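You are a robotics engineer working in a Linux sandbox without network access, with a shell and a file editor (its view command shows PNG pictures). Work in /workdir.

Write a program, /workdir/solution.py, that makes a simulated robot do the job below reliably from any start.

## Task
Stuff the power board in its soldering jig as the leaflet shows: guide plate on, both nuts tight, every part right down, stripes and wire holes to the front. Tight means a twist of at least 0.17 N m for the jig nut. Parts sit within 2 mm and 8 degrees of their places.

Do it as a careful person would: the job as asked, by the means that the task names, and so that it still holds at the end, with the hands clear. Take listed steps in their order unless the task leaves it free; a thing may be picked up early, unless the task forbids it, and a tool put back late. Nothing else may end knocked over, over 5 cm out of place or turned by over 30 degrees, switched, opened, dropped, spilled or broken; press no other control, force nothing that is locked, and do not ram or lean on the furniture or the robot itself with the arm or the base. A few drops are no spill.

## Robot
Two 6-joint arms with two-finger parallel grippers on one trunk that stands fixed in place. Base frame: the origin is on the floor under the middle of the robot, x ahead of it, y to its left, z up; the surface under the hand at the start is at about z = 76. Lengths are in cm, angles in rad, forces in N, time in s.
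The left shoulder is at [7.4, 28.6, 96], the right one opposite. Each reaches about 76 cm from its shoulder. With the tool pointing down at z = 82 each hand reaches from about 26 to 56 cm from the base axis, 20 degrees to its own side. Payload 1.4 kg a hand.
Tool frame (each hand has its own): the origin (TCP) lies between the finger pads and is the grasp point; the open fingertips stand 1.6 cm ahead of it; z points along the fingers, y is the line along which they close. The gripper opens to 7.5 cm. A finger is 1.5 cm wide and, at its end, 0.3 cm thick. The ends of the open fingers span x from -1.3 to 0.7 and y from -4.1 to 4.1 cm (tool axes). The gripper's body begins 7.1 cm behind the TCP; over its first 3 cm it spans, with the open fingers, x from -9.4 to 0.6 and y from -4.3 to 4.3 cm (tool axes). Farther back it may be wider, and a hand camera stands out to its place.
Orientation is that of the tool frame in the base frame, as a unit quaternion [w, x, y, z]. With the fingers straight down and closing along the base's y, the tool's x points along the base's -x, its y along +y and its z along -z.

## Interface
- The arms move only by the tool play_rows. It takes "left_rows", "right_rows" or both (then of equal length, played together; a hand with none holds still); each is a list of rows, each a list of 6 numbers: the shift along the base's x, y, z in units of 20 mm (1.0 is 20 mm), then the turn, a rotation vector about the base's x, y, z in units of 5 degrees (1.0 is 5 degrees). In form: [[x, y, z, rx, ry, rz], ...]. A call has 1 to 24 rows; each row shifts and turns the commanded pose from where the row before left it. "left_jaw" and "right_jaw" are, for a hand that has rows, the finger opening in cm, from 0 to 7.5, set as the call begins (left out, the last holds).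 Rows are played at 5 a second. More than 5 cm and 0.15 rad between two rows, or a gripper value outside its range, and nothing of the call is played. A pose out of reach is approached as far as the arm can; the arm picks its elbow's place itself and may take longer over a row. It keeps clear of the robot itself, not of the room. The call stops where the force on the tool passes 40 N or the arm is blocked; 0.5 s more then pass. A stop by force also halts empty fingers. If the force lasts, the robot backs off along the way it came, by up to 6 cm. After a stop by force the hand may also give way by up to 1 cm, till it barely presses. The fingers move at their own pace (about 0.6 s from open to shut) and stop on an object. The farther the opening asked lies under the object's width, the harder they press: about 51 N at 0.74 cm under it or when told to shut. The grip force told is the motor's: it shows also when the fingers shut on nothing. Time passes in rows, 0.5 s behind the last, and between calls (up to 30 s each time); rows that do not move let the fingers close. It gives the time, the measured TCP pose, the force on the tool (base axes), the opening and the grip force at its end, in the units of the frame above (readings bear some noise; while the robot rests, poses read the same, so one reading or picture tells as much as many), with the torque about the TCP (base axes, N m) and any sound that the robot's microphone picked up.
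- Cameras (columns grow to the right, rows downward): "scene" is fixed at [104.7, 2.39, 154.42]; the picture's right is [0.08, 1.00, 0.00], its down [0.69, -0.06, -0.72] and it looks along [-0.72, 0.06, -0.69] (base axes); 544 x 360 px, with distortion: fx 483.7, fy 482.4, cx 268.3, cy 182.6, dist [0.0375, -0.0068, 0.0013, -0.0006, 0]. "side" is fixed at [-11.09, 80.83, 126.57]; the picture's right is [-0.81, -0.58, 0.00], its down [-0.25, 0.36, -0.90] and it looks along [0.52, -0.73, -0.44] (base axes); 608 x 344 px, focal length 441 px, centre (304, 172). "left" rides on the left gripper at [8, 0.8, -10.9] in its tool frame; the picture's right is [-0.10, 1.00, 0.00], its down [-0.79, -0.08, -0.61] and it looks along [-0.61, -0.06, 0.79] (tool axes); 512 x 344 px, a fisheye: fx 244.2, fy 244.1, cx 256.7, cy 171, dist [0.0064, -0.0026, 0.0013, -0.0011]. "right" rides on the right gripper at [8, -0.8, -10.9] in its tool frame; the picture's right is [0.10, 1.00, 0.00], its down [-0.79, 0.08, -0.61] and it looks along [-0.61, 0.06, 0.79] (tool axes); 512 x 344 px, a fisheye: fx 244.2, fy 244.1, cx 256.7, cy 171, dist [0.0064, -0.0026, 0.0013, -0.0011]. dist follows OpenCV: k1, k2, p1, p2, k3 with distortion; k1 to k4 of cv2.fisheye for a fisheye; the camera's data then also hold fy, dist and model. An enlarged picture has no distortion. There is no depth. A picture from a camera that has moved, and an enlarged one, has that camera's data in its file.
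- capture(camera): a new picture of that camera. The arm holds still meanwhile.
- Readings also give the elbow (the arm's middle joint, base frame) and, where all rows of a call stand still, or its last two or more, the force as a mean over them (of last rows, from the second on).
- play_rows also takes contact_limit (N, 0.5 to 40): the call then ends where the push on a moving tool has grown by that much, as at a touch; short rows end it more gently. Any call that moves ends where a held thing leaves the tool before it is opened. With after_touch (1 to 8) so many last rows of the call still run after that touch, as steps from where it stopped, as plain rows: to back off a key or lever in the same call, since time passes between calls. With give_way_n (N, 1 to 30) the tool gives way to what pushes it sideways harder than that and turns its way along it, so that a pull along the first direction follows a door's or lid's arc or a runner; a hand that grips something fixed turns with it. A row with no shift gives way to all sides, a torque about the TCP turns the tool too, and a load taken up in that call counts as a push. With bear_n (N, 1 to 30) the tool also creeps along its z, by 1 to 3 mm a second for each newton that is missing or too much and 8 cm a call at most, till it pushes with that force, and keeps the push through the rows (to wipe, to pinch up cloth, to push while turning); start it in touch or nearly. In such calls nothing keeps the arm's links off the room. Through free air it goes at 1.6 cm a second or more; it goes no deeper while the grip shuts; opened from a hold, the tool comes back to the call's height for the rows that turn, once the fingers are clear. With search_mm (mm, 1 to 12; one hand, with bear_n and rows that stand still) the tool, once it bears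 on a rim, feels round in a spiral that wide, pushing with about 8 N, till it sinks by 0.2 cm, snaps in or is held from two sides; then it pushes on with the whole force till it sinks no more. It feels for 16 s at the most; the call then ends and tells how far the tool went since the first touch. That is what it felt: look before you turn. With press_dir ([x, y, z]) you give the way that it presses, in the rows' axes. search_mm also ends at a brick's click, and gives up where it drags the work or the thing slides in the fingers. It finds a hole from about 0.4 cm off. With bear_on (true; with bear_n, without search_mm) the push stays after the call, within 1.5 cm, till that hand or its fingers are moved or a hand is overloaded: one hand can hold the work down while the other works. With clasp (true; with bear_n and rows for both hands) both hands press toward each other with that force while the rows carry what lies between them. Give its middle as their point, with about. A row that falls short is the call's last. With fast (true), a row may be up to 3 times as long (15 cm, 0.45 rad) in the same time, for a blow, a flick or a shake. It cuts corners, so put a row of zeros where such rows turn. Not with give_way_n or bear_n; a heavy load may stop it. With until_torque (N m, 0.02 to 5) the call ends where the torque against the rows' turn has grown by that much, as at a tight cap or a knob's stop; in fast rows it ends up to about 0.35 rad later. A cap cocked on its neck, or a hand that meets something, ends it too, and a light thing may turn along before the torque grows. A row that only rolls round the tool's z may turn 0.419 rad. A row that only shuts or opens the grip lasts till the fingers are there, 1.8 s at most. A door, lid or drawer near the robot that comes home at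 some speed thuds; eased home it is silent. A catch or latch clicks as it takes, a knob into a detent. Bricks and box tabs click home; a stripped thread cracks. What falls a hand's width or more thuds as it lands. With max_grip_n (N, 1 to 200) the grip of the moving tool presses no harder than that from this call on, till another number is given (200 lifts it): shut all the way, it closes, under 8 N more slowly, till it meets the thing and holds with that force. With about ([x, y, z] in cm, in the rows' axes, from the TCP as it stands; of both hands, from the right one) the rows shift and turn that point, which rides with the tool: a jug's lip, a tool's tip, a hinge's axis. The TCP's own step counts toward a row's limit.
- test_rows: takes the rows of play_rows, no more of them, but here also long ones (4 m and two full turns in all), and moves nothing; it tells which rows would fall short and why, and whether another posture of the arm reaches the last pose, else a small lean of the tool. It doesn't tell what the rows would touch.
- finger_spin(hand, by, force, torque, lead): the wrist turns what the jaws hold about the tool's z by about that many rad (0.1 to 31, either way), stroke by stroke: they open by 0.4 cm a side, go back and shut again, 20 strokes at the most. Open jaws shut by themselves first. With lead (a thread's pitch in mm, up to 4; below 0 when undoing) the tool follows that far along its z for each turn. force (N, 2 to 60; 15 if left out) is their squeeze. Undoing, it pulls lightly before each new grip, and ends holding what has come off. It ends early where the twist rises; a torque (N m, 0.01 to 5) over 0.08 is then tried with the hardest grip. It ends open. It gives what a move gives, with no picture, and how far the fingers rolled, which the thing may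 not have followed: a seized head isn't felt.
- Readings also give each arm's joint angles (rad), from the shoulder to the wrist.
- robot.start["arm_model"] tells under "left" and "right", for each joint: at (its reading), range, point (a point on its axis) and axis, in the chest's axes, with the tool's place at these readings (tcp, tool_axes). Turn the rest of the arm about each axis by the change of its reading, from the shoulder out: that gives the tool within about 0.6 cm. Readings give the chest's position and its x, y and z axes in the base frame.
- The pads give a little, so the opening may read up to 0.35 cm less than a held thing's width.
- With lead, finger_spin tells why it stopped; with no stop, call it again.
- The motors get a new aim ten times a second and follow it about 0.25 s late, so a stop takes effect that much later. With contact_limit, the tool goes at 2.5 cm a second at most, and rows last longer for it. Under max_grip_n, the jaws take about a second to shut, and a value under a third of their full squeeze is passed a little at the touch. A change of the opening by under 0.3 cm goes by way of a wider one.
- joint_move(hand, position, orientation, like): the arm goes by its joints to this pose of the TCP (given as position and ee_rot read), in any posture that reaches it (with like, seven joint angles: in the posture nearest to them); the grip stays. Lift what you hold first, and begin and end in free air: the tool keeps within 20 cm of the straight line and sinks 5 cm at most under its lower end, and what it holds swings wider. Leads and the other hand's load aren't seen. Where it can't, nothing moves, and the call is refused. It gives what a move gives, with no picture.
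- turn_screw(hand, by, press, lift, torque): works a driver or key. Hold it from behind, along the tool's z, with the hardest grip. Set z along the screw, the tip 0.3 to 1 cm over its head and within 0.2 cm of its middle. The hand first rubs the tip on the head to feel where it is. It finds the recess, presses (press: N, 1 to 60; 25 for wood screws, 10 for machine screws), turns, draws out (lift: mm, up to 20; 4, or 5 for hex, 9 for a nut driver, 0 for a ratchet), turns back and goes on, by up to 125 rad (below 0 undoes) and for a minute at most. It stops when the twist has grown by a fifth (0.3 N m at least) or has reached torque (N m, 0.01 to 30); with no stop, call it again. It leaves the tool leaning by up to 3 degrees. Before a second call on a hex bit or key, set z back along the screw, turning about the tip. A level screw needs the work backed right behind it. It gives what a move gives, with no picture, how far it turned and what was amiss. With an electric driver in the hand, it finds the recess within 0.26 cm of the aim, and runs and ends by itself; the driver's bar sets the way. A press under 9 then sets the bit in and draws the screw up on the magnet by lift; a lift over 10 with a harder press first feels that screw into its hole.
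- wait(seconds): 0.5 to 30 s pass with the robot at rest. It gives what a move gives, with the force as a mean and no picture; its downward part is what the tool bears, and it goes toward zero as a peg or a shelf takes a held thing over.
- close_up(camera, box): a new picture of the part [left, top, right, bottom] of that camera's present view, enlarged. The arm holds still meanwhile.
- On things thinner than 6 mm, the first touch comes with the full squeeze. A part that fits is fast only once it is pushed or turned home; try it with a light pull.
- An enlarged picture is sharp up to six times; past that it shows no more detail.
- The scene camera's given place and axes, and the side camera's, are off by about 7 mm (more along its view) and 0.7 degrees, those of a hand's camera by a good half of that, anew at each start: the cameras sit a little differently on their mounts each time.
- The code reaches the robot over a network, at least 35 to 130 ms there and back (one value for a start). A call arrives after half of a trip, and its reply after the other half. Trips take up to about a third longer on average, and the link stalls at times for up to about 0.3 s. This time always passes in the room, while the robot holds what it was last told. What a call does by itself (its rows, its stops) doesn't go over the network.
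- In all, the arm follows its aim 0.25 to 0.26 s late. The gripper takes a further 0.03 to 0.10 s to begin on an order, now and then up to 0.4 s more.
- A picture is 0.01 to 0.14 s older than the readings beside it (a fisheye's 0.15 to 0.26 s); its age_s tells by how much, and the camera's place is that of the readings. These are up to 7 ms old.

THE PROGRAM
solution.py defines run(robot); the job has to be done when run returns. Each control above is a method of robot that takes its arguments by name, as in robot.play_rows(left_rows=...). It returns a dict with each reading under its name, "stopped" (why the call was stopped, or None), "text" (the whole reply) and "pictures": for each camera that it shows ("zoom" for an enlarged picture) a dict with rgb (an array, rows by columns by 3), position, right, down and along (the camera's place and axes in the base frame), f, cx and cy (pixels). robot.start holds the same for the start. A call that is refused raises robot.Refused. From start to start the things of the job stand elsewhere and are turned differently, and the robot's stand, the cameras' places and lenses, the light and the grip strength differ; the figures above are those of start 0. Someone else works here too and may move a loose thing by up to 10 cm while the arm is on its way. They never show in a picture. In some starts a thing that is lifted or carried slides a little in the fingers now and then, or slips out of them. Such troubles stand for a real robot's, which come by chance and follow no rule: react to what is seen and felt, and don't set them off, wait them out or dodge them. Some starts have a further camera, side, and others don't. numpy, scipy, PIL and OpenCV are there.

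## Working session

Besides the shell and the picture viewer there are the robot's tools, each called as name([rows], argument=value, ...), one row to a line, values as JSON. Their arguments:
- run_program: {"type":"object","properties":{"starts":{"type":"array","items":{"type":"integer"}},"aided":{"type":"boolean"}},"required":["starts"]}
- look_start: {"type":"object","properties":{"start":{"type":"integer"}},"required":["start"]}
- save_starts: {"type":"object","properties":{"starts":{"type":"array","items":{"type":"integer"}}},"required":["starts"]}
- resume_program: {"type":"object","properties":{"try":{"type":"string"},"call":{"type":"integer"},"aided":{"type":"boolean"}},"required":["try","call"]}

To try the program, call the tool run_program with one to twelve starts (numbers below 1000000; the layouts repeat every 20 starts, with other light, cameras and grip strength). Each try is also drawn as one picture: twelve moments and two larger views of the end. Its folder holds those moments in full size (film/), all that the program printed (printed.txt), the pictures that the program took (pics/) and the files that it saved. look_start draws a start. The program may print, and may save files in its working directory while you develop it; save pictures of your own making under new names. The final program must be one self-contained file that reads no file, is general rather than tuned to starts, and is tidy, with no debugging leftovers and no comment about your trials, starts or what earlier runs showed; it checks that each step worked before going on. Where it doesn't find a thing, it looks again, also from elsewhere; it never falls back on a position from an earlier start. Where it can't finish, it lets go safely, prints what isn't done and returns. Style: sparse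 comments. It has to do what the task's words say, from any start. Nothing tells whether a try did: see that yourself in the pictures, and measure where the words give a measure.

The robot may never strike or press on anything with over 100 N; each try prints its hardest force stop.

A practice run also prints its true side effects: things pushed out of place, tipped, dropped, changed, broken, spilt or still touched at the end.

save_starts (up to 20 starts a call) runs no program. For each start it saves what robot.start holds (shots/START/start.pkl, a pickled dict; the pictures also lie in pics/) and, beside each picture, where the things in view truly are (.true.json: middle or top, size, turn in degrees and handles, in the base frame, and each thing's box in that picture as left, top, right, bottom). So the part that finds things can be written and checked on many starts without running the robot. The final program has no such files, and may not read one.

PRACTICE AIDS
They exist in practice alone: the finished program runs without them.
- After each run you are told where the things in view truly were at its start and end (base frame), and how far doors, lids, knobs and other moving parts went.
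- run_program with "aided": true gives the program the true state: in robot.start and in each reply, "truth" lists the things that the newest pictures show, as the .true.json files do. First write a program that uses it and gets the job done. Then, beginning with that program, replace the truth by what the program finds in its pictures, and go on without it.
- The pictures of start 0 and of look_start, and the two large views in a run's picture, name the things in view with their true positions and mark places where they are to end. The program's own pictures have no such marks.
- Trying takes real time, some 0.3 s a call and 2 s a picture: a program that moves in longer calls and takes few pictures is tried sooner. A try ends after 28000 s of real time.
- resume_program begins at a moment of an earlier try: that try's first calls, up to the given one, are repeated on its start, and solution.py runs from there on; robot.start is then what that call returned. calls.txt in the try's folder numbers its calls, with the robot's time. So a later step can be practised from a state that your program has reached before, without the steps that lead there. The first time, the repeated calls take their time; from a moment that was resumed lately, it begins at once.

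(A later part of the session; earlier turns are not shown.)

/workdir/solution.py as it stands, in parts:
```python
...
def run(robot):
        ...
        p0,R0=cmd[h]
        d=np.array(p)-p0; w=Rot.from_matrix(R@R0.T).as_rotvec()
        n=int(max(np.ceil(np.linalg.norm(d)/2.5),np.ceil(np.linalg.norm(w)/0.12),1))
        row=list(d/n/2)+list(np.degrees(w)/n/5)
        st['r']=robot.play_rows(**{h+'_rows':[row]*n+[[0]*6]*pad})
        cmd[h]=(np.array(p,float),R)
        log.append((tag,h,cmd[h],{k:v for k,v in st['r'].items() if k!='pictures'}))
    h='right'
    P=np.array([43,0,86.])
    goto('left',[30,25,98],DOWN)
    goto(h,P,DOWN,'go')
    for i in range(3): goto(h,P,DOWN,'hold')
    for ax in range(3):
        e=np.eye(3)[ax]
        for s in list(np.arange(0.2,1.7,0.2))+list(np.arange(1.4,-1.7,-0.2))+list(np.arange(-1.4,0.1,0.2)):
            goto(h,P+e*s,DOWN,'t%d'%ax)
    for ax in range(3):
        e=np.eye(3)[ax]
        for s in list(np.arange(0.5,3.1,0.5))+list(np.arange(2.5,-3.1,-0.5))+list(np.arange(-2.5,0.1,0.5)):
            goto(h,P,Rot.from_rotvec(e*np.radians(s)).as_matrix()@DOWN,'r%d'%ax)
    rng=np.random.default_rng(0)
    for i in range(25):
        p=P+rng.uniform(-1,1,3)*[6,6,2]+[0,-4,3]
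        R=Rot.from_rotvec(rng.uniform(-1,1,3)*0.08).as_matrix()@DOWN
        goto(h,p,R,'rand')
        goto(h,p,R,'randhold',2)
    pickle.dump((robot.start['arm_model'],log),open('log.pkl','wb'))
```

```bash
cd /workdir; cat > kin.py <<'EOF'
import numpy as np
from scipy.spatial.transform import Rotation as Rot
class Kin:
    def __init__(s,m,chest=(0,0,96.)):
        idx=[0,1,3,4,5,6]
        s.at=np.array(m['at'])[idx]; s.pt=np.array(m['point'])[idx]+chest; s.ax=np.array(m['axis'])[idx]
        s.ax/=np.linalg.norm(s.ax,axis=1)[:,None]
        s.tcp=np.array(m['tcp'])+chest; s.R=Rot.from_matrix(np.array(m['tool_axes']).T).as_matrix()
        s.range=np.array(m['range'])[idx]
    def fk(s,q):
        R=np.eye(3); t=np.zeros(3); A=[];P=[]
        for i in range(6):
            A.append(R@s.ax[i]); P.append(R@s.pt[i]+t)
            Ri=Rot.from_rotvec(s.ax[i]*(q[i]-s.at[i])).as_matrix()
            t=t+R@(s.pt[i]-Ri@s.pt[i]); R=R@Ri
        p=R@s.tcp+t
        J=np.array([np.r_[np.cross(a,p-o),a] for a,o in zip(A,P)]).T
        return p,R@s.R,J
    def ik(s,p,R,q):
        q=np.array(q,float)
        for _ in range(20):
            p1,R1,J=s.fk(q)
            e=np.r_[p-p1,Rot.from_matrix(R@R1.T).as_rotvec()]
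            q+=np.linalg.solve(J,e)
            if np.abs(e).max()<1e-7: break
        return q
def qR(q): return Rot.from_quat([q[1],q[2],q[3],q[0]]).as_matrix()
EOF
cat > an1.py <<'EOF'
import pickle,sys,numpy as np
from kin import *
np.set_printoptions(linewidth=200,suppress=True,precision=2)
m,log=pickle.load(open(sys.argv[1],'rb'))
K={h:Kin(m[h]) for h in m}
for tag,h,(p,R),r in log:
    q=np.array(r[h+'_joint angles'])[[0,1,3,4,5,6]]
    pm=np.array(r[h+'_position']); Rm=qR(r[h+'_ee_rot'])
    pf,Rf,J=K[h].fk(q)
    qc=K[h].ik(p,R,q); qm=K[h].ik(pm,Rm,q)
    tau=J.T@np.r_[np.array(r[h+'_ft_force'])/100,r[h+'_wrist_torque']]
    print(tag.ljust(8),p,'m-c',pm-p,'fk-m',np.abs(pf-pm).max().round(2),'qc-q',((qc-qm)*1000).round(1),'tau',tau)
EOF
python3 an1.py runs/004_start0/log.pkl | cut -c1-190 | sed -n '1,105p'
```

```text
         [30. 25. 98.] m-c [-0.04 -0.12 -0.15] fk-m 0.02 qc-q [ -7.8 -19.5  11.3 -14.9 -13.7 -37.9] tau [-0.05 -0.64 -2.32 -1.35 -0.05  0.17]
go       [43.  0. 86.] m-c [ 0.37 -0.11  0.06] fk-m 0.04 qc-q [   9.8   61.1 -113.7   87.3   14.8   23.5] tau [ 0.05  2.37  3.12  2.65  0.13 -0.41]
hold     [43.  0. 86.] m-c [ 0.18 -0.21  0.8 ] fk-m 0.04 qc-q [  8.8  42.7 -49.9  28.1  12.2  16.7] tau [ 0.06  2.15  3.61  3.65  0.12 -0.47]
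hold     [43.  0. 86.] m-c [ 0.13 -0.24  0.78] fk-m 0.02 qc-q [  8.6  42.1 -49.8  25.8  11.7  16.5] tau [ 0.09  1.68  3.04  3.17  0.05 -0.44]
hold     [43.  0. 86.] m-c [ 0.13 -0.23  0.78] fk-m 0.05 qc-q [  8.4  41.4 -48.5  25.2  11.7  16.3] tau [-0.28  1.7   3.15  3.33  0.22 -0.48]
t0       [43.2  0.  86. ] m-c [ 0.01 -0.17  0.83] fk-m 0.03 qc-q [  6.1  51.9 -67.5  33.7  11.7  14. ] tau [ 0.08  2.51  3.78  3.73  0.13 -0.49]
t0       [43.4  0.  86. ] m-c [0.14 0.   0.83] fk-m 0.02 qc-q [  4.8  54.  -71.3  42.6  11.6  12.6] tau [ 0.52  2.02  3.07  3.18 -0.09 -0.4 ]
t0       [43.6  0.  86. ] m-c [1.08 0.8  0.35] fk-m 0.02 qc-q [  2.8  53.  -85.4 102.1  12.1  10.4] tau [ 0.26  1.78  2.26  2.19 -0.02 -0.35]
t0       [43.8  0.  86. ] m-c [1.93 1.43 0.67] fk-m 0.03 qc-q [   2.4   73.  -110.4  155.9   12.2    9.7] tau [ 0.26  0.99  1.58  1.82 -0.04 -0.3 ]
t0       [44.  0. 86.] m-c [1.77 1.38 0.67] fk-m 0.03 qc-q [   1.4  208.3 -385.2  295.5   12.3    8.7] tau [ 0.25  0.95  1.54  1.78 -0.04 -0.3 ]
t0       [44.2  0.  86. ] m-c [1.58 1.38 0.67] fk-m 0.02 qc-q [  -0.6 -108.   263.8  -37.2   12.2    4.6] tau [ 0.7   0.76  1.34  1.58 -0.21 -0.25]
t0       [44.4  0.  86. ] m-c [ 0.94  1.01 -0.08] fk-m 0.03 qc-q [  -1.2  142.1 -278.1  224.1   14.1    2.2] tau [-0.15  0.03 -0.15 -0.36  0.02 -0.11]
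t0       [44.6  0.  86. ] m-c [1.36 1.4  0.74] fk-m 0.06 qc-q [ -3.3  61.5 -77.1 141.3  12.1  -0.1] tau [ 0.48  0.6   1.22  1.55 -0.12 -0.22]
t0       [44.4  0.  86. ] m-c [1.57 1.42 0.76] fk-m 0.03 qc-q [    -1.2  38086.6 -76254.   38295.9     12.6      2. ] tau [ 0.2  -0.42 -0.3  -0.24 -0.12 -0.07]
t0       [44.2  0.  86. ] m-c [ 0.18  0.31 -1.56] fk-m 0.02 qc-q [   0.9  219.5 -504.9  309.    12.8    4.8] tau [-0.35 -0.42 -1.54 -2.26  0.03  0.15]
t0       [44.  0. 86.] m-c [-0.73 -0.4  -1.37] fk-m 0.05 qc-q [  1.6 -26.9   0.4   3.   11.7   5.8] tau [-0.59 -1.27 -2.49 -2.91  0.03  0.26]
t0       [43.8  0.  86. ] m-c [-0.77 -0.48 -1.67] fk-m 0.02 qc-q [   2.7  179.7 -437.2  225.1   13.     8.9] tau [-0.08 -1.59 -3.16 -3.62 -0.13  0.34]
t0       [43.6  0.  86. ] m-c [-0.73 -0.47 -1.62] fk-m 0.01 qc-q [   2.5   68.7 -207.9  108.4   11.9   10.7] tau [-0.25 -1.67 -3.37 -3.78 -0.07  0.35]
t0       [43.4  0.  86. ] m-c [-0.63 -0.54 -1.56] fk-m 0.03 qc-q [   4.7   41.3 -150.1   78.1   11.9   12.9] tau [-0.44 -2.06 -3.73 -3.9  -0.05  0.33]
t0       [43.2  0.  86. ] m-c [-0.76 -0.72 -1.63] fk-m 0.03 qc-q [   6.5   42.2 -154.7   77.3   12.6   12.7] tau [-0.7  -1.92 -3.43 -3.44  0.    0.28]
t0       [43.  0. 86.] m-c [-0.59 -0.72 -1.68] fk-m 0.07 qc-q [   8.4   32.1 -135.6   72.7   12.    12.6] tau [-1.01 -1.93 -3.55 -3.55  0.14  0.28]
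t0       [42.8  0.  86. ] m-c [-0.51 -0.69 -1.51] fk-m 0.03 qc-q [   9.    19.5 -104.    53.8   12.1   11.2] tau [-0.53 -1.8  -3.6  -3.65 -0.02  0.28]
t0       [42.6  0.  86. ] m-c [-0.52 -0.73 -1.59] fk-m 0.07 qc-q [  9.6   9.1 -87.8  43.5  12.8  13.8] tau [-0.83 -1.83 -3.84 -3.93  0.11  0.32]
t0       [42.4  0.  86. ] m-c [-0.7  -0.8  -1.43] fk-m 0.07 qc-q [   8.5   21.1 -104.3   48.1   12.9   14.7] tau [-0.88 -1.44 -3.42 -3.55  0.12  0.27]
t0       [42.2  0.  86. ] m-c [-0.58 -0.81 -1.55] fk-m 0.01 qc-q [ 10.1  11.3 -90.1  43.7  12.9  16.3] tau [-0.68 -1.5  -3.63 -3.73  0.06  0.26]
t0       [42.  0. 86.] m-c [-0.42 -0.67 -1.53] fk-m 0.04 qc-q [  9.9  -1.7 -64.   33.4  13.4  16.1] tau [-0.65 -1.9  -3.96 -3.88  0.05  0.3 ]
t0       [41.8  0.  86. ] m-c [-0.44 -0.68 -1.4 ] fk-m 0.03 qc-q [  9.8  -1.2 -59.7  28.7  13.5  16. ] tau [-0.78 -2.   -3.99 -3.78  0.06  0.28]
t0       [41.6  0.  86. ] m-c [-0.48 -0.71 -1.49] fk-m 0.02 qc-q [  9.7  -3.8 -58.8  27.6  13.2  15.9] tau [-0.42 -1.48 -3.48 -3.43 -0.04  0.29]
t0       [41.4  0.  86. ] m-c [-0.31 -0.6  -1.46] fk-m 0.06 qc-q [ 10.1 -14.1 -37.5  19.5  13.7  16.3] tau [-0.67 -1.84 -3.7  -3.45  0.08  0.27]
t0       [41.6  0.  86. ] m-c [-0.54 -0.65 -1.45] fk-m 0.06 qc-q [  8.   -2.7 -59.2  27.   13.2  14.2] tau [-0.55  0.36 -0.76 -1.24  0.17  0.02]
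t0       [41.8  0.  86. ] m-c [-0.76 -0.67 -1.45] fk-m 0.03 qc-q [  5.7  12.1 -87.5  40.4  13.2  11.9] tau [-0.44  2.06  1.79  0.82  0.26 -0.19]
t0       [42.  0. 86.] m-c [-0.58 -0.43 -1.01] fk-m 0.02 qc-q [   3.8   32.  -104.4   59.1   12.3    7.9] tau [-0.09  1.75  2.05  1.39  0.14 -0.24]
t0       [42.2  0.  86. ] m-c [-0.36 -0.14 -0.29] fk-m 0.03 qc-q [  1.7  43.9 -96.   58.7  12.5   7.7] tau [-0.14  1.78  2.56  2.09  0.15 -0.29]
t0       [42.4  0.  86. ] m-c [-0.38 -0.06  0.17] fk-m 0.02 qc-q [   0.6   59.1 -106.    61.9   13.8    6.5] tau [ 0.59  2.03  3.01  2.52 -0.08 -0.28]
t0       [42.6  0.  86. ] m-c [-0.23  0.11  0.95] fk-m 0.04 qc-q [  -0.6   78.4 -110.1   65.5   12.4    3.2] tau [ 0.88  1.82  3.47  3.38 -0.22 -0.32]
t0       [42.8  0.  86. ] m-c [-0.26  0.15  0.78] fk-m 0.05 qc-q [  -1.7   72.5 -106.8   62.5   11.6    0.1] tau [ 0.7   2.1   3.63  3.47 -0.12 -0.36]
t0       [43.  0. 86.] m-c [-0.38  0.17  0.67] fk-m 0.04 qc-q [  -3.6   80.2 -127.    72.3   11.2   -1.7] tau [ 0.33  2.35  3.79  3.57  0.07 -0.44]
t1       [43.   0.2 86. ] m-c [-0.28  0.13  0.76] fk-m 0.02 qc-q [  -1.8   84.8 -132.8   76.2   11.6    2.1] tau [ 0.29  2.68  4.07  3.8   0.05 -0.42]
t1       [43.   0.4 86. ] m-c [-0.27  0.01  0.79] fk-m 0.04 qc-q [   0.6   93.7 -149.9   82.8   12.7    4.4] tau [ 0.24  2.47  3.7   3.49  0.1  -0.43]
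t1       [43.   0.6 86. ] m-c [-0.36 -0.09  0.79] fk-m 0.06 qc-q [   0.4  114.  -190.3  101.8   11.1    6.3] tau [ 0.21  1.15  2.22  2.35  0.02 -0.35]
t1       [43.   0.8 86. ] m-c [-0.27 -0.22  0.74] fk-m 0.04 qc-q [   4.   135.9 -236.9  127.6   12.7    9.8] tau [ 0.02  2.17  3.42  3.35  0.13 -0.43]
t1       [43.  1. 86.] m-c [-0.16 -0.29  0.79] fk-m 0.1 qc-q [   6.3  185.  -335.9  177.7   12.7   12.2] tau [ 0.02  2.2   3.57  3.67  0.15 -0.47]
t1       [43.   1.2 86. ] m-c [ 0.06 -0.31  0.72] fk-m 0.01 qc-q [   8.8   69.9 -104.4   62.8   11.5   14.6] tau [-0.04  1.68  2.81  3.04  0.12 -0.44]
t1       [43.   1.4 86. ] m-c [0.71 0.1  0.67] fk-m 0.02 qc-q [    10.5   6368.6 -12701.8   6392.8     13.3     16.1] tau [ 0.06  1.51  2.4   2.63  0.06 -0.46]
t1       [43.   1.6 86. ] m-c [0.93 0.32 0.63] fk-m 0.05 qc-q [   9.3  102.1 -168.8  143.5   12.8   16.9] tau [ 0.    1.43  2.26  2.49  0.09 -0.42]
t1       [43.   1.4 86. ] m-c [ 0.55  0.28 -0.19] fk-m 0.02 qc-q [   5.7   90.8 -183.6  139.6   12.5   11.4] tau [ 0.09 -0.12 -0.07 -0.06 -0.08 -0.04]
t1       [43.   1.2 86. ] m-c [-0.41 -0.25 -1.52] fk-m 0.06 qc-q [   2.5  120.9 -308.4  171.5   11.9    8.6] tau [-0.36 -0.71 -1.98 -2.62 -0.02  0.24]
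t1       [43.  1. 86.] m-c [-0.8  -0.41 -1.69] fk-m 0.02 qc-q [   0.6   90.6 -256.   132.2   12.2    6.8] tau [-0.25 -0.29 -1.44 -2.01 -0.04  0.2 ]
t1       [43.   0.8 86. ] m-c [-0.74 -0.38 -1.53] fk-m 0.02 qc-q [   1.1   53.3 -174.2   87.6   12.2    3.3] tau [-0.16 -1.65 -2.99 -3.3  -0.17  0.4 ]
t1       [43.   0.6 86. ] m-c [-0.81 -0.29 -1.61] fk-m 0.06 qc-q [  -1.6   35.5 -141.3   71.3   10.6    0.6] tau [-0.35 -1.65 -3.21 -3.56 -0.1   0.42]
t1       [43.   0.4 86. ] m-c [-0.83 -0.13 -1.52] fk-m 0.02 qc-q [  -3.8   20.3 -107.3   53.7   12.2   -1.6] tau [-0.37 -1.68 -3.13 -3.37 -0.04  0.39]
t1       [43.   0.2 86. ] m-c [-1.06 -0.12 -1.57] fk-m 0.03 qc-q [  -6.9   20.4 -110.1   50.8   11.3   -4.7] tau [-0.11 -1.83 -3.52 -3.72 -0.22  0.51]
t1       [43.  0. 86.] m-c [-1.09  0.03 -1.59] fk-m 0.04 qc-q [  -9.5   16.4 -102.4   49.9   11.7   -7.3] tau [ 0.01 -1.71 -3.48 -3.69 -0.24  0.53]
t1       [43.  -0.2 86. ] m-c [-1.06  0.08 -1.54] fk-m 0.04 qc-q [-10.   12.5 -92.2  45.2  10.5 -11.8] tau [ 0.02 -2.3  -3.76 -3.58 -0.33  0.54]
t1       [43.  -0.4 86. ] m-c [-1.12  0.1  -1.56] fk-m 0.03 qc-q [-10.9  13.8 -95.3  47.   10.5 -14.7] tau [ 0.09 -1.79 -3.49 -3.51 -0.34  0.52]
t1       [43.  -0.6 86. ] m-c [-1.08 -0.03 -1.56] fk-m 0.02 qc-q [ -8.4  15.2 -97.9  48.1  10.3 -12.2] tau [ 0.12 -2.28 -3.88 -3.63 -0.32  0.55]
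t1       [43.  -0.8 86. ] m-c [-1.1   0.01 -1.57] fk-m 0.03 qc-q [ -9.2  12.5 -93.   45.9  10.2 -13.1] tau [-0.3  -2.05 -3.8  -3.63 -0.18  0.54]
t1       [43. -1. 86.] m-c [-0.96 -0.01 -1.57] fk-m 0.03 qc-q [ -6.8   4.8 -78.1  39.8  11.6 -10.6] tau [-0.17 -1.46 -3.7  -3.92 -0.22  0.56]
t1       [43.  -1.2 86. ] m-c [-0.99  0.1  -1.47] fk-m 0.04 qc-q [ -9.3   3.5 -71.1  35.7  10.4 -13.1] tau [-0.07 -1.42 -3.49 -3.63 -0.19  0.49]
t1       [43.  -1.4 86. ] m-c [-1.04  0.15 -1.51] fk-m 0.07 qc-q [-10.3   0.2 -66.8  33.1  11.5 -14.1] tau [-0.01 -2.33 -3.75 -3.29 -0.28  0.5 ]
t1       [43.  -1.6 86. ] m-c [-1.06  0.23 -1.44] fk-m 0.02 qc-q [-11.8  -2.9 -58.1  27.4  11.4 -15.6] tau [-0.12 -2.02 -3.97 -3.74 -0.21  0.52]
t1       [43.  -1.4 86. ] m-c [-1.02 -0.02 -1.46] fk-m 0.06 qc-q [ -7.3   6.4 -76.7  36.7  11.4 -11.1] tau [ 0.5   0.63 -0.28 -0.81 -0.21  0.19]
t1       [43.  -1.2 86. ] m-c [-1.05 -0.22 -1.45] fk-m 0.03 qc-q [ -4.4  18.3 -99.1  47.3  11.4  -8.2] tau [ 0.06  2.05  1.73  0.8   0.03 -0.01]
t1       [43. -1. 86.] m-c [-0.73 -0.17 -1.08] fk-m 0.02 qc-q [  -1.6   29.3 -102.8   57.1   11.5   -3.5] tau [ 0.25  1.5   1.42  0.76 -0.04 -0.06]
t1       [43.  -0.8 86. ] m-c [-0.49 -0.07 -0.49] fk-m 0.05 qc-q [ -1.2  40.8 -98.9  57.9  10.   -1.2] tau [ 0.2   1.72  2.45  2.02  0.   -0.21]
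t1       [43.  -0.6 86. ] m-c [-0.23 -0.03  0.19] fk-m 0.04 qc-q [  2.1  54.6 -96.7  58.6  12.9   2. ] tau [ 0.48  1.47  2.81  2.73 -0.11 -0.29]
t1       [43.  -0.4 86. ] m-c [-0.31 -0.19  0.32] fk-m 0.04 qc-q [   3.6   69.7 -120.8   67.6   12.9    5.5] tau [ 0.26  2.3   3.66  3.3   0.06 -0.41]
t1       [43.  -0.2 86. ] m-c [ 0.05 -0.12  0.81] fk-m 0.03 qc-q [   6.4   70.9 -102.4   62.4   12.4    8.2] tau [ 0.26  2.4   3.72  3.39  0.08 -0.45]
t1       [43. -0. 86.] m-c [ 0.08 -0.27  0.78] fk-m 0.02 qc-q [   8.4   71.8 -106.1   61.3   10.3   10.3] tau [-0.12  2.04  3.57  3.54  0.23 -0.49]
t2       [43.   0.  86.2] m-c [ 0.07 -0.26  0.72] fk-m 0.03 qc-q [   8.7   77.1 -119.    70.    11.9   10.5] tau [ 0.42  2.64  4.04  3.77  0.07 -0.51]
t2       [43.   0.  86.4] m-c [ 0.04 -0.28  0.54] fk-m 0.04 qc-q [   8.    75.3 -123.1   72.     9.8    9.9] tau [ 0.13  1.63  2.74  2.68  0.09 -0.39]
t2       [43.   0.  86.6] m-c [-0.11 -0.34  0.39] fk-m 0.06 qc-q [   8.4   83.9 -146.9   82.3   13.3   10.2] tau [-0.02  1.96  3.24  3.16  0.17 -0.42]
t2       [43.   0.  86.8] m-c [-0.05 -0.34  0.49] fk-m 0.05 qc-q [   8.3   89.  -152.6   86.    11.    10.2] tau [ 0.27  2.19  3.28  3.07  0.06 -0.4 ]
t2       [43.  0. 87.] m-c [-0.04 -0.3   0.61] fk-m 0.04 qc-q [   7.5   99.4 -167.5   95.1   10.3    9.4] tau [ 0.26  2.52  3.6   3.32  0.09 -0.47]
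t2       [43.   0.  87.2] m-c [ 0.06 -0.27  0.69] fk-m 0.05 qc-q [   8.2   92.3 -151.2   85.8   10.3   10.1] tau [-0.05  1.62  2.83  2.93  0.15 -0.43]
t2       [43.   0.  87.4] m-c [-0.03 -0.29  0.71] fk-m 0.03 qc-q [   7.5  108.5 -182.6  101.    10.3    9.3] tau [ 0.53  2.27  3.49  3.43 -0.01 -0.41]
t2       [43.   0.  87.6] m-c [-0.07 -0.31  0.77] fk-m 0.05 qc-q [   7.2  122.3 -207.8  112.5   10.3   11.1] tau [-0.22  1.78  3.14  3.32  0.23 -0.5 ]
t2       [43.   0.  87.4] m-c [-0.04 -0.27  0.9 ] fk-m 0.02 qc-q [   7.3   99.1 -157.    83.2   11.5   11.2] tau [ 0.28  1.94  2.78  2.66  0.04 -0.35]
t2       [43.   0.  87.2] m-c [ 0.   -0.24  1.1 ] fk-m 0.05 qc-q [   6.9   87.3 -125.    64.7   10.3   10.8] tau [-0.41  0.49  1.16  1.39  0.18 -0.22]
t2       [43.  0. 87.] m-c [-0.29 -0.47  0.42] fk-m 0.02 qc-q [   7.5   78.8 -138.1   64.7   10.9   11.4] tau [-0.68 -1.66 -1.65 -1.13  0.08  0.03]
t2       [43.   0.  86.8] m-c [-0.34 -0.48  0.14] fk-m 0.04 qc-q [   6.7   69.3 -131.3   61.7   10.    10.7] tau [-0.89 -1.3  -1.77 -1.59  0.15  0.1 ]
t2       [43.   0.  86.6] m-c [-0.37 -0.49 -0.06] fk-m 0.05 qc-q [   6.8   60.5 -122.6   57.4   10.7   10.8] tau [-0.47 -1.82 -2.45 -2.16 -0.02  0.19]
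t2       [43.   0.  86.4] m-c [-0.4  -0.49 -0.18] fk-m 0.05 qc-q [   6.8   57.4 -121.5   57.8   11.8   10.9] tau [-0.55 -0.74 -1.25 -1.23  0.09  0.1 ]
t2       [43.   0.  86.2] m-c [-0.38 -0.45 -0.24] fk-m 0.01 qc-q [   6.4   51.4 -112.1   54.4   11.8   10.4] tau [-0.66 -0.76 -1.75 -1.93  0.07  0.12]
t2       [43.  0. 86.] m-c [-0.42 -0.48 -0.35] fk-m 0.04 qc-q [   6.7   44.7 -104.    48.6   12.5   10.7] tau [-0.46 -1.67 -2.61 -2.44 -0.    0.17]
t2       [43.   0.  85.8] m-c [-0.36 -0.42 -0.17] fk-m 0.05 qc-q [  5.6  40.9 -88.7  40.3  10.2   9.7] tau [-0.3  -1.44 -1.98 -1.71 -0.04  0.11]
t2       [43.   0.  85.6] m-c [-0.41 -0.44 -0.49] fk-m 0.06 qc-q [  6.   32.4 -86.   40.1  12.1  10.1] tau [-0.53 -1.79 -2.64 -2.36 -0.    0.18]
t2       [43.   0.  85.4] m-c [-0.39 -0.44 -0.46] fk-m 0.02 qc-q [  6.4  35.5 -90.3  44.1  12.5  10.4] tau [-0.39 -1.32 -2.3  -2.23  0.03  0.17]
t2       [43.   0.  85.2] m-c [-0.5  -0.49 -0.72] fk-m 0.03 qc-q [  5.4  27.5 -86.1  39.6  11.1   9.5] tau [-0.45 -1.67 -2.71 -2.51  0.    0.21]
t2       [43.  0. 85.] m-c [-0.37 -0.41 -0.56] fk-m 0.02 qc-q [  5.6  27.5 -78.6  39.3  10.9   9.6] tau [ 0.17 -1.69 -2.36 -2.01 -0.23  0.19]
t2       [43.   0.  84.8] m-c [-0.36 -0.4  -0.47] fk-m 0.03 qc-q [  5.7  30.8 -81.1  41.2  11.4   9.7] tau [-1.01 -1.8  -2.7  -2.41  0.17  0.17]
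t2       [43.   0.  84.6] m-c [-0.46 -0.47 -0.71] fk-m 0.04 qc-q [  5.2  23.2 -76.8  36.3  10.    9.3] tau [-0.59 -1.61 -2.74 -2.57  0.05  0.23]
t2       [43.   0.  84.4] m-c [-0.59 -0.51 -1.  ] fk-m 0.07 qc-q [  4.6  23.8 -90.3  44.7  10.7   8.7] tau [-0.54 -1.67 -3.25 -3.2   0.01  0.28]
t2       [43.   0.  84.6] m-c [-0.6  -0.51 -1.19] fk-m 0.06 qc-q [   4.5   25.6 -101.4   53.9   10.7    8.6] tau [-0.23 -0.6  -1.38 -1.43 -0.    0.1 ]
t2       [43.   0.  84.8] m-c [-0.64 -0.55 -1.38] fk-m 0.06 qc-q [   4.5   26.  -110.2   59.5   10.2    8.6] tau [-0.15  0.7   0.24 -0.22  0.08 -0.04]
t2       [43.  0. 85.] m-c [-0.63 -0.56 -1.47] fk-m 0.05 qc-q [   4.8   27.5 -116.7   64.6   10.2    8.9] tau [ 0.13  1.46  1.42  0.82  0.03 -0.15]
t2       [43.   0.  85.2] m-c [-0.59 -0.52 -1.46] fk-m 0.05 qc-q [   4.6   30.  -120.7   68.9   10.7   10.7] tau [ 0.07  1.72  1.57  0.86  0.09 -0.17]
t2       [43.   0.  85.4] m-c [-0.57 -0.52 -1.38] fk-m 0.04 qc-q [   5.    36.4 -129.6   74.2   11.1   11.1] tau [ 0.37  1.77  1.8   1.15 -0.07 -0.2 ]
t2       [43.   0.  85.6] m-c [-0.38 -0.36 -0.93] fk-m 0.05 qc-q [   4.3   40.5 -117.9   70.    10.2   10.3] tau [ 0.2   1.31  1.43  0.99 -0.   -0.16]
t2       [43.   0.  85.8] m-c [-0.49 -0.47 -0.93] fk-m 0.05 qc-q [   5.4   43.5 -125.    68.    12.1   11.5] tau [-0.29  2.17  2.53  1.91  0.23 -0.34]
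t2       [43.  0. 86.] m-c [-0.43 -0.4  -0.89] fk-m 0.03 qc-q [   4.7   47.2 -130.    73.7   11.4   10.8] tau [-0.27  0.03 -0.45 -0.68  0.06 -0.01]
r0       [43.  0. 86.] m-c [-0.43 -0.4  -0.88] fk-m 0.03 qc-q [  2.4  31.8 -99.3  53.4   4.3   8.5] tau [ 0.02  0.59  0.05 -0.4   0.03 -0.03]
r0       [43.  0. 86.] m-c [-0.74 -0.63 -1.43] fk-m 0.04 qc-q [  0.4  17.8 -96.5  42.2  -2.8   4.6] tau [-0.51 -0.78 -2.4  -2.74  0.09  0.21]
r0       [43.  0. 86.] m-c [-0.67 -0.64 -1.44] fk-m 0.01 qc-q [ -0.8   6.1 -73.6  28.8  -9.5   3.5] tau [-0.35 -1.13 -2.53 -2.64  0.04  0.27]
r0       [43.  0. 86.] m-c [-0.64 -0.69 -1.57] fk-m 0.07 qc-q [ -0.6   5.3 -76.5  32.6 -12.9   1.8] tau [-0.69 -1.63 -3.64 -3.74  0.2   0.4 ]
```

```bash
cd /workdir; python3 an1.py runs/004_start0/log.pkl | grep rand | cut -c10-150 | sed 's/fk-m [0-9.]*//' | head -50
```

```text
[44.64 -6.76 87.16] m-c [0.12 0.72 0.25]  qc-q [ -4.7  56.4 -92.1  75.8  16.9 -19.5] tau [ 0.39  0.1   0.29  0.3  -0.22  0.04]
[44.64 -6.76 87.16] m-c [0.12 0.68 0.24]  qc-q [ -4.3  57.9 -95.6  77.7  16.9 -15.1] tau [-0.05  0.52  1.22  1.33 -0.04 -0.03]
[44.28 -1.25 89.17] m-c [ 0.88 -2.18 -0.4 ]  qc-q [   22.5 -6025.5 12051.  -5990.1   -59.2    77.6] tau [ 0.11  0.62  1.54  1.79  0.
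[44.28 -1.25 89.17] m-c [ 0.87 -2.14 -0.4 ]  qc-q [ 22.2 -72.8 164.3 -57.8 -58.2  75.3] tau [-0.43  0.97  1.74  1.82  0.41 -0.37]
[47.29 -9.6  89.92] m-c [-1.63  3.94 -1.91]  qc-q [  -71.6   653.9 -1380.1   798.4    35.9   -87.3] tau [ 0.3   0.97  0.88  0.46 -0.
[47.29 -9.6  89.92] m-c [-1.62  3.93 -1.9 ]  qc-q [    -71.5 -282463.9  577415.1 -294879.       35.9     -85.2] tau [ 0.06  0.29 -0.
[40.6  -4.93 87.11] m-c [-3.1   2.33 -2.64]  qc-q [ -67.    10.6 -133.3   97.4   40.5  -53.3] tau [-0.35 -0.87 -3.19 -2.91  0.06  0.
[40.6  -4.93 87.11] m-c [-2.72  2.61 -2.49]  qc-q [ -67.7   21.8 -141.7  121.    36.2  -62.2] tau [-0.87 -1.27 -3.34 -2.81  0.16  0.
[44.38 -5.4  90.99] m-c [-2.1   2.89 -1.38]  qc-q [ -72.3  146.6 -319.8  235.7   -6.9 -100.7] tau [ 0.62  1.32  2.26  1.8   0.02 -0.
[44.38 -5.4  90.99] m-c [-2.51  2.84 -1.23]  qc-q [ -72.1  148.3 -319.9  220.7    6.5  -92.4] tau [ 0.11  0.96  1.72  1.38  0.15 -0.
[45.26 -5.33 87.54] m-c [-2.81  3.03  0.06]  qc-q [ -70.7  140.2 -256.7  171.    34.8  -60.4] tau [ 0.33 -1.   -0.53  0.08 -0.29 -0.
[45.26 -5.33 87.54] m-c [-2.6   3.08 -0.02]  qc-q [ -69.7  140.2 -259.1  181.2   31.9  -65.6] tau [-0.43 -1.05 -0.51  0.14  0.02 -0.
[42.83  0.67 90.74] m-c [-2.22  3.22 -1.16]  qc-q [ -64.3  224.5 -471.3  338.7   38.8  -48.6] tau [ 0.48  1.6   2.71  2.88 -0.01 -0.
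[42.83  0.67 90.74] m-c [-2.04  3.4  -1.04]  qc-q [-64.9  -3.5  -0.8 104.9  36.2 -59.2] tau [ 0.45  2.17  2.79  2.57  0.01 -0.43]
[44.13 -5.95 88.57] m-c [-2.96  2.26 -2.21]  qc-q [ -71.1   55.9 -188.2  126.3   -5.6 -104.5] tau [-0.16 -0.61 -2.44 -2.2  -0.05  0.
[44.13 -5.95 88.57] m-c [-2.65  2.43 -2.49]  qc-q [ -70.2   54.4 -195.9  151.8   -1.6  -90. ] tau [-0.   -1.17 -2.99 -2.44 -0.05  0.
[38.01 -0.01 90.15] m-c [-2.25  3.05 -0.77]  qc-q [ -72.2  100.  -204.5  182.7   25.9  -53.9] tau [ 0.24  1.77  3.49  2.92  0.21 -0.
[38.01 -0.01 90.15] m-c [-2.51  2.86 -0.62]  qc-q [ -72.    98.3 -197.5  160.8   25.9  -69.5] tau [ 0.54  2.    3.8   3.13  0.08 -0.
[41.03 -8.2  88.8 ] m-c [-3.29  2.94 -2.17]  qc-q [ -88.8   25.9 -134.3   96.9   11.4 -115.3] tau [-0.37 -1.06 -2.86 -2.08 -0.1   0.
[41.03 -8.2  88.8 ] m-c [-3.    3.05 -2.35]  qc-q [ -88.5   29.1 -145.   123.1   10.5 -103.3] tau [-0.22 -0.5  -2.67 -2.26 -0.03  0.
[41.85 -7.62 87.36] m-c [-2.53  3.23 -0.51]  qc-q [ -74.7   88.9 -170.2  146.9   31.  -111.6] tau [ 0.27  1.1   2.76  2.05 -0.09 -0.
[41.85 -7.62 87.36] m-c [-2.68  3.   -0.77]  qc-q [ -74.2   81.3 -168.6  138.7   28.9  -96.8] tau [ 0.55  1.39  3.05  2.18 -0.2  -0.
[39.39  1.31 88.46] m-c [-2.14  3.53 -0.76]  qc-q [ -70.8  134.5 -279.1  231.4   35.   -58.1] tau [ 0.33  1.84  3.26  2.97  0.06 -0.
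[39.39  1.31 88.46] m-c [-2.67  3.02 -0.67]  qc-q [ -71.9  135.4 -280.4  200.8   30.7  -67.2] tau [ 0.15  2.22  3.82  3.41  0.09 -0.
[42.28  1.46 89.  ] m-c [-1.69  3.65 -0.65]  qc-q [  -72.4   705.4 -1437.2   839.2     2.3   -93.8] tau [ 0.28  1.39  2.07  2.17  0.
[42.28  1.46 89.  ] m-c [-1.64  3.75 -0.93]  qc-q [   -72.7   5809.6 -11603.3   5900.8      5.5    -86.2] tau [ 0.04  1.22  2.02  2.
[48.39 -4.48 90.03] m-c [-4.44  6.62 -1.9 ]  qc-q [  -146.4  21792.1 -75218.1  53534.7      9.1   -150.7] tau [ 0.23  0.11  0.35  0.
[48.39 -4.48 90.03] m-c [-4.44  6.62 -1.91]  qc-q [  -146.5  21791.5 -75217.2  53534.4      9.2   -148.8] tau [ 0.33  0.66  0.72  0.
[41.98 -1.19 89.84] m-c [-5.96  4.89 -2.25]  qc-q [-159.    73.9 -221.8  150.8   -7.1 -129.3] tau [-0.47 -0.93 -2.62 -2.24  0.2   0.
[41.98 -1.19 89.84] m-c [-5.73  5.21 -2.53]  qc-q [-159.8   74.8 -234.1  179.2   -6.9 -138.2] tau [ 0.03 -1.39 -2.6  -1.94 -0.02  0.
[48.13  1.62 87.06] m-c [-7.15  5.53 -0.57]  qc-q [-166.5 -324.9  722.9 -232.3  -31.9 -186.9] tau [ 0.36  1.72  2.26  2.21  0.05 -0.
[48.13  1.62 87.06] m-c [-8.12  4.63 -0.3 ]  qc-q [  -165.4 -35397.6  72514.8 -37004.4    -28.4   -182.5] tau [ 0.82  1.71  2.51  2.
[38.79  1.67 90.56] m-c [-8.66  4.47 -1.79]  qc-q [-206.7  199.1 -415.9  259.2  -23.7 -181.7] tau [-0.5  -1.19 -3.08 -2.44 -0.    0.
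[38.79  1.67 90.56] m-c [-8.53  4.54 -2.06]  qc-q [-207.3  198.4 -424.5  271.9  -32.1 -202.1] tau [-0.54 -1.16 -3.22 -2.59 -0.01  0.
[46.62  1.08 88.06] m-c [-8.57  5.13 -0.06]  qc-q [-178.8  467.2 -875.1  514.5   -7.4 -197.2] tau [-0.    2.25  4.14  3.69  0.05 -0.
[46.62  1.08 88.06] m-c [-8.61  4.99 -0.  ]  qc-q [  -178.8 -12284.7  24636.  -12250.3     -9.8   -187.1] tau [ 0.54  2.08  3.91  3.
[37.49 -1.22 89.46] m-c [-8.49  4.55 -1.56]  qc-q [-213.   174.9 -359.2  216.3   -7.6 -185.2] tau [-0.11 -0.85 -2.78 -2.26 -0.1   0.
[37.49 -1.22 89.46] m-c [-8.42  4.69 -1.63]  qc-q [-212.1  176.  -363.2  225.    -5.4 -198.1] tau [-0.72 -0.93 -2.89 -2.37  0.11  0.
[46.1  -3.85 90.72] m-c [-8.1   5.26 -0.33]  qc-q [-183.9  364.4 -649.3  394.7  -10.1 -202.9] tau [ 0.12  1.76  3.17  2.62  0.06 -0.
[46.1  -3.85 90.72] m-c [-8.44  4.87 -0.26]  qc-q [-183.2  510.7 -946.3  525.7  -10.5 -192.6] tau [ 0.2   2.04  3.77  3.16  0.1  -0.
[41.13 -4.84 90.86] m-c [-8.59  4.12 -1.34]  qc-q [-203.3  221.4 -415.1  222.5  -28.1 -194.9] tau [-0.58 -0.69 -2.27 -1.73  0.18  0.
[41.13 -4.84 90.86] m-c [-8.2   4.49 -1.47]  qc-q [-203.7  222.7 -421.1  251.2  -29.6 -196.7] tau [-0.32 -0.76 -2.37 -1.79  0.01  0.
[47.66 -7.29 87.5 ] m-c [-8.14  4.74 -0.5 ]  qc-q [ -173.7  3517.2 -7114.3  3694.6   -15.9  -190.6] tau [ 0.32  1.74  3.22  2.27 -0.
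[47.66 -7.29 87.5 ] m-c [-8.29  4.58 -0.48]  qc-q [  -173.6   5632.  -11148.8   5608.8    -16.5   -182.6] tau [ 0.03  1.7   3.66  2.
[46.72 -3.27 88.15] m-c [-7.81  4.44 -0.4 ]  qc-q [  -171.    6667.8 -13268.6   6718.6    -26.5   -155.1] tau [ 0.43  1.71  3.39  2.
[46.72 -3.27 88.15] m-c [-8.12  4.33 -0.34]  qc-q [-170.4  137.1 -202.3  168.   -19.6 -162.9] tau [ 0.38  1.59  3.58  3.06  0.11 -0.
[48.51 -5.57 89.21] m-c [-7.96  4.39 -1.31]  qc-q [ -166.2   237.1 -6765.9  6622.2   -28.4  -156.6] tau [ 0.11  0.06 -0.3  -0.44  0.
[48.51 -5.57 89.21] m-c [-8.02  4.46 -1.28]  qc-q [ -166.1 -5633.9 11288.2 -5561.6   -22.8  -156.7] tau [ 0.17  0.33 -0.05 -0.32  0.
[41.88  0.92 87.17] m-c [-8.61  4.13 -1.97]  qc-q [-188.2  246.6 -526.7  319.9  -19.9 -172.8] tau [-0.31 -1.07 -2.99 -2.46  0.06  0.
[41.88  0.92 87.17] m-c [-8.54  4.33 -2.04]  qc-q [-189.8  247.2 -530.2  331.4  -20.3 -178.4] tau [-0.56 -1.07 -3.41 -2.87  0.04  0.
```

```bash
cd /workdir; cat > reach.py <<'EOF'
import pickle,sys,numpy as np
from kin import *
np.set_printoptions(linewidth=200,suppress=True,precision=2)
m=pickle.load(open('shots/0/start.pkl','rb'))['arm_model']
K={h:Kin(m[h]) for h in m}
for h in K:
    k=K[h]
    print(h,'links',np.linalg.norm(np.diff(k.pt,axis=0),axis=1), k.at)
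    for q in ([0,0,0,0,np.pi/2,0],[0,0,np.pi/2,np.pi/2,np.pi/2,0],[0,0.5,0,0,np.pi/2,0]):
        R=np.eye(3); t=np.zeros(3); A=[];P=[]
        for i in range(6):
            A.append(R@k.ax[i]); P.append(R@k.pt[i]+t)
            Ri=Rot.from_rotvec(k.ax[i]*(q[i]-k.at[i])).as_matrix()
            t=t+R@(k.pt[i]-Ri@k.pt[i]); R=R@Ri
        print(q); print(np.hstack([np.array(P),np.array(A)])); print(k.fk(q)[0],k.fk(q)[1].round(2).tolist())
EOF
python3 reach.py
```

```text
left links [ 4.55 26.4  25.23  8.39  5.3 ] [0.79 0.33 1.4  1.4  1.58 0.77]
[0, 0, 0, 0, 1.5707963267948966, 0]
[[  6.    30.    91.91   0.     0.    -1.  ]
 [  8.    30.    96.     0.     1.     0.  ]
 [  8.01  30.   122.4    0.     1.     0.  ]
 [  2.    30.   146.9    0.     1.     0.  ]
 [ -1.95  30.   154.3   -1.     0.    -0.  ]
 [  2.01  30.   157.83   0.    -0.    -1.  ]]
[  6.4   30.   170.93] [[1.0, 0.0, 0.0], [-0.0, 1.0, 0.0], [-0.0, -0.0, 1.0]]
[0, 0, 1.5707963267948966, 1.5707963267948966, 1.5707963267948966, 0]
[[  6.    30.    91.91   0.     0.    -1.  ]
 [  8.    30.    96.     0.     1.     0.  ]
 [  8.01  30.   122.4    0.     1.     0.  ]
 [ 32.51  30.   128.4    0.     1.     0.  ]
 [ 36.45  30.   121.     1.     0.     0.  ]
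 [ 32.5   30.   117.47  -0.    -0.     1.  ]]
[ 28.1   30.   104.37] [[-1.0, -0.0, -0.0], [-0.0, 1.0, 0.0], [0.0, 0.0, -1.0]]
[0, 0.5, 0, 0, 1.5707963267948966, 0]
[[  6.    30.    91.91   0.     0.    -1.  ]
 [  8.    30.    96.     0.     1.     0.  ]
 [ 20.66  30.   119.16   0.     1.    -0.  ]
 [ 27.14  30.   143.54   0.     1.    -0.  ]
 [ 27.22  30.   151.94  -0.88   0.     0.48]
 [ 32.38  30.   153.13  -0.48  -0.    -0.88]]
[ 42.52  30.   162.52] [[0.88, 0.0, 0.48], [-0.0, 1.0, 0.0], [-0.48, -0.0, 0.88]]
right links [ 4.55 26.4  25.23  8.39  5.3 ] [0.22 0.15 1.63 1.35 1.56 0.21]
[0, 0, 0, 0, 1.5707963267948966, 0]
[[  6.   -30.    91.91   0.     0.     1.  ]
 [  8.   -30.    96.     0.     1.     0.  ]
 [  8.   -30.   122.4    0.     1.    -0.  ]
 [  1.99 -30.   146.91   0.     1.     0.  ]
 [ -1.96 -30.   154.31   1.    -0.     0.  ]
 [  1.99 -30.   157.84  -0.    -0.     1.  ]]
[  6.39 -30.   170.94] [[1.0, 0.0, -0.0], [-0.0, 1.0, -0.0], [0.0, 0.0, 1.0]]
[0, 0, 1.5707963267948966, 1.5707963267948966, 1.5707963267948966, 0]
[[  6.   -30.    91.91   0.     0.     1.  ]
 [  8.   -30.    96.     0.     1.     0.  ]
 [  8.   -30.   122.4    0.     1.    -0.  ]
 [ 32.5  -30.   128.4    0.     1.    -0.  ]
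 [ 36.45 -30.   121.    -1.     0.    -0.  ]
 [ 32.5  -30.   117.47   0.    -0.    -1.  ]]
[ 28.1  -30.   104.37] [[-1.0, -0.0, 0.0], [-0.0, 1.0, -0.0], [-0.0, -0.0, -1.0]]
[0, 0.5, 0, 0, 1.5707963267948966, 0]
[[  6.   -30.    91.91   0.     0.     1.  ]
 [  8.   -30.    96.     0.     1.     0.  ]
 [ 20.65 -30.   119.17   0.     1.    -0.  ]
 [ 27.13 -30.   143.55   0.     1.     0.  ]
 [ 27.21 -30.   151.94   0.88  -0.    -0.48]
 [ 32.37 -30.   153.15   0.48  -0.     0.88]]
[ 42.52 -30.   162.54] [[0.88, 0.0, 0.48], [-0.0, 1.0, -0.0], [-0.48, -0.0, 0.88]]
```

```bash
cd /workdir; sed -i 's/P=np.array(\[43,0,86.\])/P=np.array([41,-18,87.])/; s/\[6,6,2\]+\[0,-4,3\]/[4,6,2]+[0,0,1]/' solution.py; grep -n "P=np\|uniform" solution.py
```

```text
20:    P=np.array([41,-18,87.])
34:        p=P+rng.uniform(-1,1,3)*[4,6,2]+[0,0,1]
35:        R=Rot.from_rotvec(rng.uniform(-1,1,3)*0.08).as_matrix()@DOWN
```

run_program(starts=[0], aided=true)

```text
start 0: the program ran to its end; ended at 206 s after 223 calls; force stops 0; side effects: none; picture: runs/005_start0/film.png
truly, at the start (base frame, cm): bare power board middle [45.2, 30.5, 79.0], turned 0.0 degrees; guide plate middle [45.2, 45.5, 78.9], turned 0.0 degrees; transformer middle [52.4, -8.4, 78.8], turned -90.0 degrees; ring choke middle [52.4, -15.2, 78.9], turned -90.0 degrees; large capacitor middle [52.4, -21.6, 79.0], turned -90.0 degrees; large capacitor middle [52.4, -27.6, 79.0], turned -90.0 degrees; small capacitor middle [47.2, -21.6, 78.5], turned -90.0 degrees; small capacitor middle [47.2, -27.6, 78.5], turned -90.0 degrees; film capacitor middle [47.0, -8.4, 78.3], turned -90.0 degrees; film capacitor middle [47.0, -14.8, 78.3], turned -90.0 degrees; relay middle [42.2, -8.4,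 78.3], turned -90.0 degrees; relay middle [42.2, -14.8, 78.3], turned -90.0 degrees; relay middle [42.2, -21.6, 78.3], turned -90.0 degrees; relay middle [42.2, -27.6, 78.3], turned -90.0 degrees; three-way terminal middle [37.6, -14.8, 78.3], turned -90.0 degrees; three-way terminal middle [37.6, -21.6, 78.3], turned -90.0 degrees
truly, at the end (base frame, cm): bare power board middle [45.2, 30.5, 79.0], turned 0.0 degrees; guide plate middle [45.2, 45.5, 78.9], turned 0.0 degrees; transformer middle [52.4, -8.4, 78.8], turned -90.0 degrees; ring choke middle [52.4, -15.2, 78.9], turned -90.0 degrees; large capacitor middle [52.4, -21.6, 79.0], turned -90.0 degrees; large capacitor middle [52.4, -27.6, 79.0], turned -90.0 degrees; small capacitor middle [47.2, -21.6, 78.5], turned -90.0 degrees; small capacitor middle [47.2, -27.6, 78.5], turned -90.0 degrees; film capacitor middle [47.0, -8.4, 78.3], turned -90.0 degrees; film capacitor middle [47.0, -14.8, 78.3], turned -90.0 degrees; relay middle [42.2, -8.4, 78.3], turned -90.0 degrees; relay middle [42.2, -14.8, 78.3], turned -90.0 degrees; relay middle [42.2, -21.6, 78.3], turned -90.0 degrees; relay middle [42.2, -27.6, 78.3], turned -90.0 degrees; three-way terminal middle [37.6, -14.8, 78.3], turned -90.0 degrees; three-way terminal middle [37.6, -21.6, 78.3], turned -90.0 degrees
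```

```bash
cd /workdir; cat > an2.py <<'EOF'
import pickle,sys,numpy as np,cv2
from kin import *
m,log=pickle.load(open(sys.argv[1],'rb'))
K={h:Kin(m[h]) for h in m}
QC=[];QM=[];E=[];F=[]
for tag,h,(p,R),r in log[1:]:
    q=np.array(r[h+'_joint angles'])[[0,1,3,4,5,6]]
    pm=np.array(r[h+'_position']); Rm=qR(r[h+'_ee_rot'])
    QC.append(K[h].ik(p,R,q)); QM.append(q); E.append(pm-p);F.append(r[h+'_ft_force'])
QC=np.array(QC);QM=np.array(QM);E=np.array(E);F=np.array(F)
def plot(ys,cols,lo,hi,title,W=1600,H=170):
    im=np.full((H,W,3),255,np.uint8)
    Y=lambda v:(H-1-(v-lo)/(hi-lo)*(H-1))
    cv2.line(im,(0,int(Y(0))),(W,int(Y(0))),(200,200,200))
    for y,c in zip(ys,cols):
        pts=np.c_[np.arange(len(y))*W/len(y),Y(y)].astype(np.int32)
        cv2.polylines(im,[pts],False,c,1,cv2.LINE_AA)
        for p in pts: cv2.circle(im,tuple(map(int,p)),1,c,-1)
    cv2.putText(im,f'{title} [{lo:.3g},{hi:.3g}]',(5,15),0,0.5,(0,0,0)); im[-1]=0
    return im
ims=[]
for j in range(6):
    c=QC[0,j]; a=max(np.abs(QC[:170,j]-c).max(),np.abs(QM[:170,j]-c).max())*1000
    ims.append(plot([(QC[:,j]-c)*1000,(QM[:,j]-c)*1000,(QC[:,j]-QM[:,j])*1000],[(255,0,0),(0,0,255),(0,160,0)],-a,a,f'j{j}'))
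ims.append(plot(E.T,[(0,0,255),(0,160,0),(255,0,0)],-2,2,'m-c'))
ims.append(plot(F.T,[(0,0,255),(0,160,0),(255,0,0)],-15,15,'F'))
cv2.imwrite('v/a.png',np.vstack(ims))
np.set_printoptions(linewidth=200,suppress=True,precision=1)
for i in range(len(QC)-50,len(QC)-20): print(log[i+1][0],(QC[i]-QC[i-1])*1000,(QC[i]-QM[i])*1000)
EOF
python3 an2.py runs/005_start0/log.pkl
```

```text
rand [ -39.    89.8 -100.9   77.2   64.3 -103. ] [-10.4  18.9 -22.2  26.1  21.  -27.3]
randhold [-0.  0. -0.  0.  0.  0.] [-10.4  14.9 -10.2   7.1  14.  -15.3]
rand [  55.2  -14.1  -59.    30.5 -147.   197.8] [  4.8   2.8  -8.2   9.6 -22.   29.5]
randhold [-0. -0. -0.  0.  0. -0.] [  4.8   2.8  -8.2   7.6 -15.   13.5]
rand [-144.7   39.9  -95.9   98.3  124.4 -228.6] [ -8.9  14.8  -8.1   9.9  19.5 -30.1]
randhold [ 0. -0.  0. -0.  0.  0.] [ -8.9  14.8  -8.1   2.9  15.5 -16.1]
rand [ 141.2 -131.3  324.5 -215.4    7.8  123.9] [  3.3 -32.5  21.4 -32.5  16.3  23.8]
randhold [ 0. -0.  0. -0.  0.  0.] [  3.3 -32.5  20.4 -15.5  13.3  13.8]
rand [ -81.    23.9 -195.9  140.9 -131.   -83.1] [ -2.7  -6.6 -15.5  31.4 -27.7 -20.3]
randhold [ 0. -0.  0. -0.  0.  0.] [ -2.7  -6.6 -15.5   8.4 -11.7 -13.3]
rand [  10.8   33.1   79.9 -130.5   46.2   65.9] [  2.1  22.5  10.4 -27.1  15.4  18.6]
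randhold [-0.  0. -0.  0.  0. -0.] [  2.1  22.5  10.4 -12.1  13.4  10.6]
rand [ 166.8   14.4 -152.   162.2   51.4  165.1] [  4.9  31.9 -36.6  37.1  19.9  25.6]
randhold [ 0. -0.  0. -0.  0.  0.] [  3.9  24.9 -34.6  21.1  12.9  11.6]
rand [-178.4 -106.6  251.2 -220.4  -67.7 -225.3] [ -0.5 -23.7   6.6 -21.3 -26.8 -30.7]
randhold [-0. -0.  0. -0.  0.  0.] [  1.5 -23.7   1.6  -3.3 -18.8 -13.7]
rand [188.4  27.8 -89.8 190.4  62.9 277.7] [  4.9   2.1 -22.2  30.2  20.1  37. ]
randhold [-0. -0.  0. -0.  0. -0.] [  2.9   2.1 -22.2  14.2  15.1  17. ]
rand [-236.8 -123.5  225.8 -226.8  -48.5 -235.2] [ -9.9 -27.4  13.6 -27.7 -21.4 -33.2]
randhold [ 0.  0. -0.  0.  0.  0.] [ -9.9 -25.4   9.6 -15.7 -14.4 -20.2]
rand [ 35.9  61.2 -32.  -11.1  31.  -64.2] [ 10.   28.8 -23.4 -15.8  12.6 -24.4]
randhold [ 0.  0. -0.  0.  0.  0.] [ 10.   26.8 -22.4 -14.8  12.6 -12.4]
rand [ 250.   115.2 -217.4  181.4   54.9  210.1] [ -0.   27.  -24.8  14.6  13.5  10.7]
randhold [ 0.  0. -0. -0.  0.  0.] [ -0.   23.  -19.8   9.6  12.5  10.7]
rand [ -33.4   47.6 -102.4   32.1  -45.   -45.3] [ -7.5  23.5 -15.2  17.7 -20.5 -16.6]
randhold [ 0.  0.  0. -0.  0. -0.] [ -4.5  23.5 -13.2   6.7 -13.5  -8.6]
rand [-164.6   52.2 -132.1   62.2   -4.5 -131.2] [ -1.1  18.8 -13.4  17.  -15.  -20.8]
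randhold [ 0. -0.  0. -0.  0.  0.] [  0.9  18.8 -11.4   5.  -13.  -11.8]
rand [  84.9 -212.8  343.7 -216.4  -44.5   95.8] [ 11.8 -25.   18.3 -33.5 -13.4  26. ]
randhold [-0.  0. -0.  0.  0. -0.] [ 10.8 -25.   16.3 -16.5 -13.4  19. ]
```

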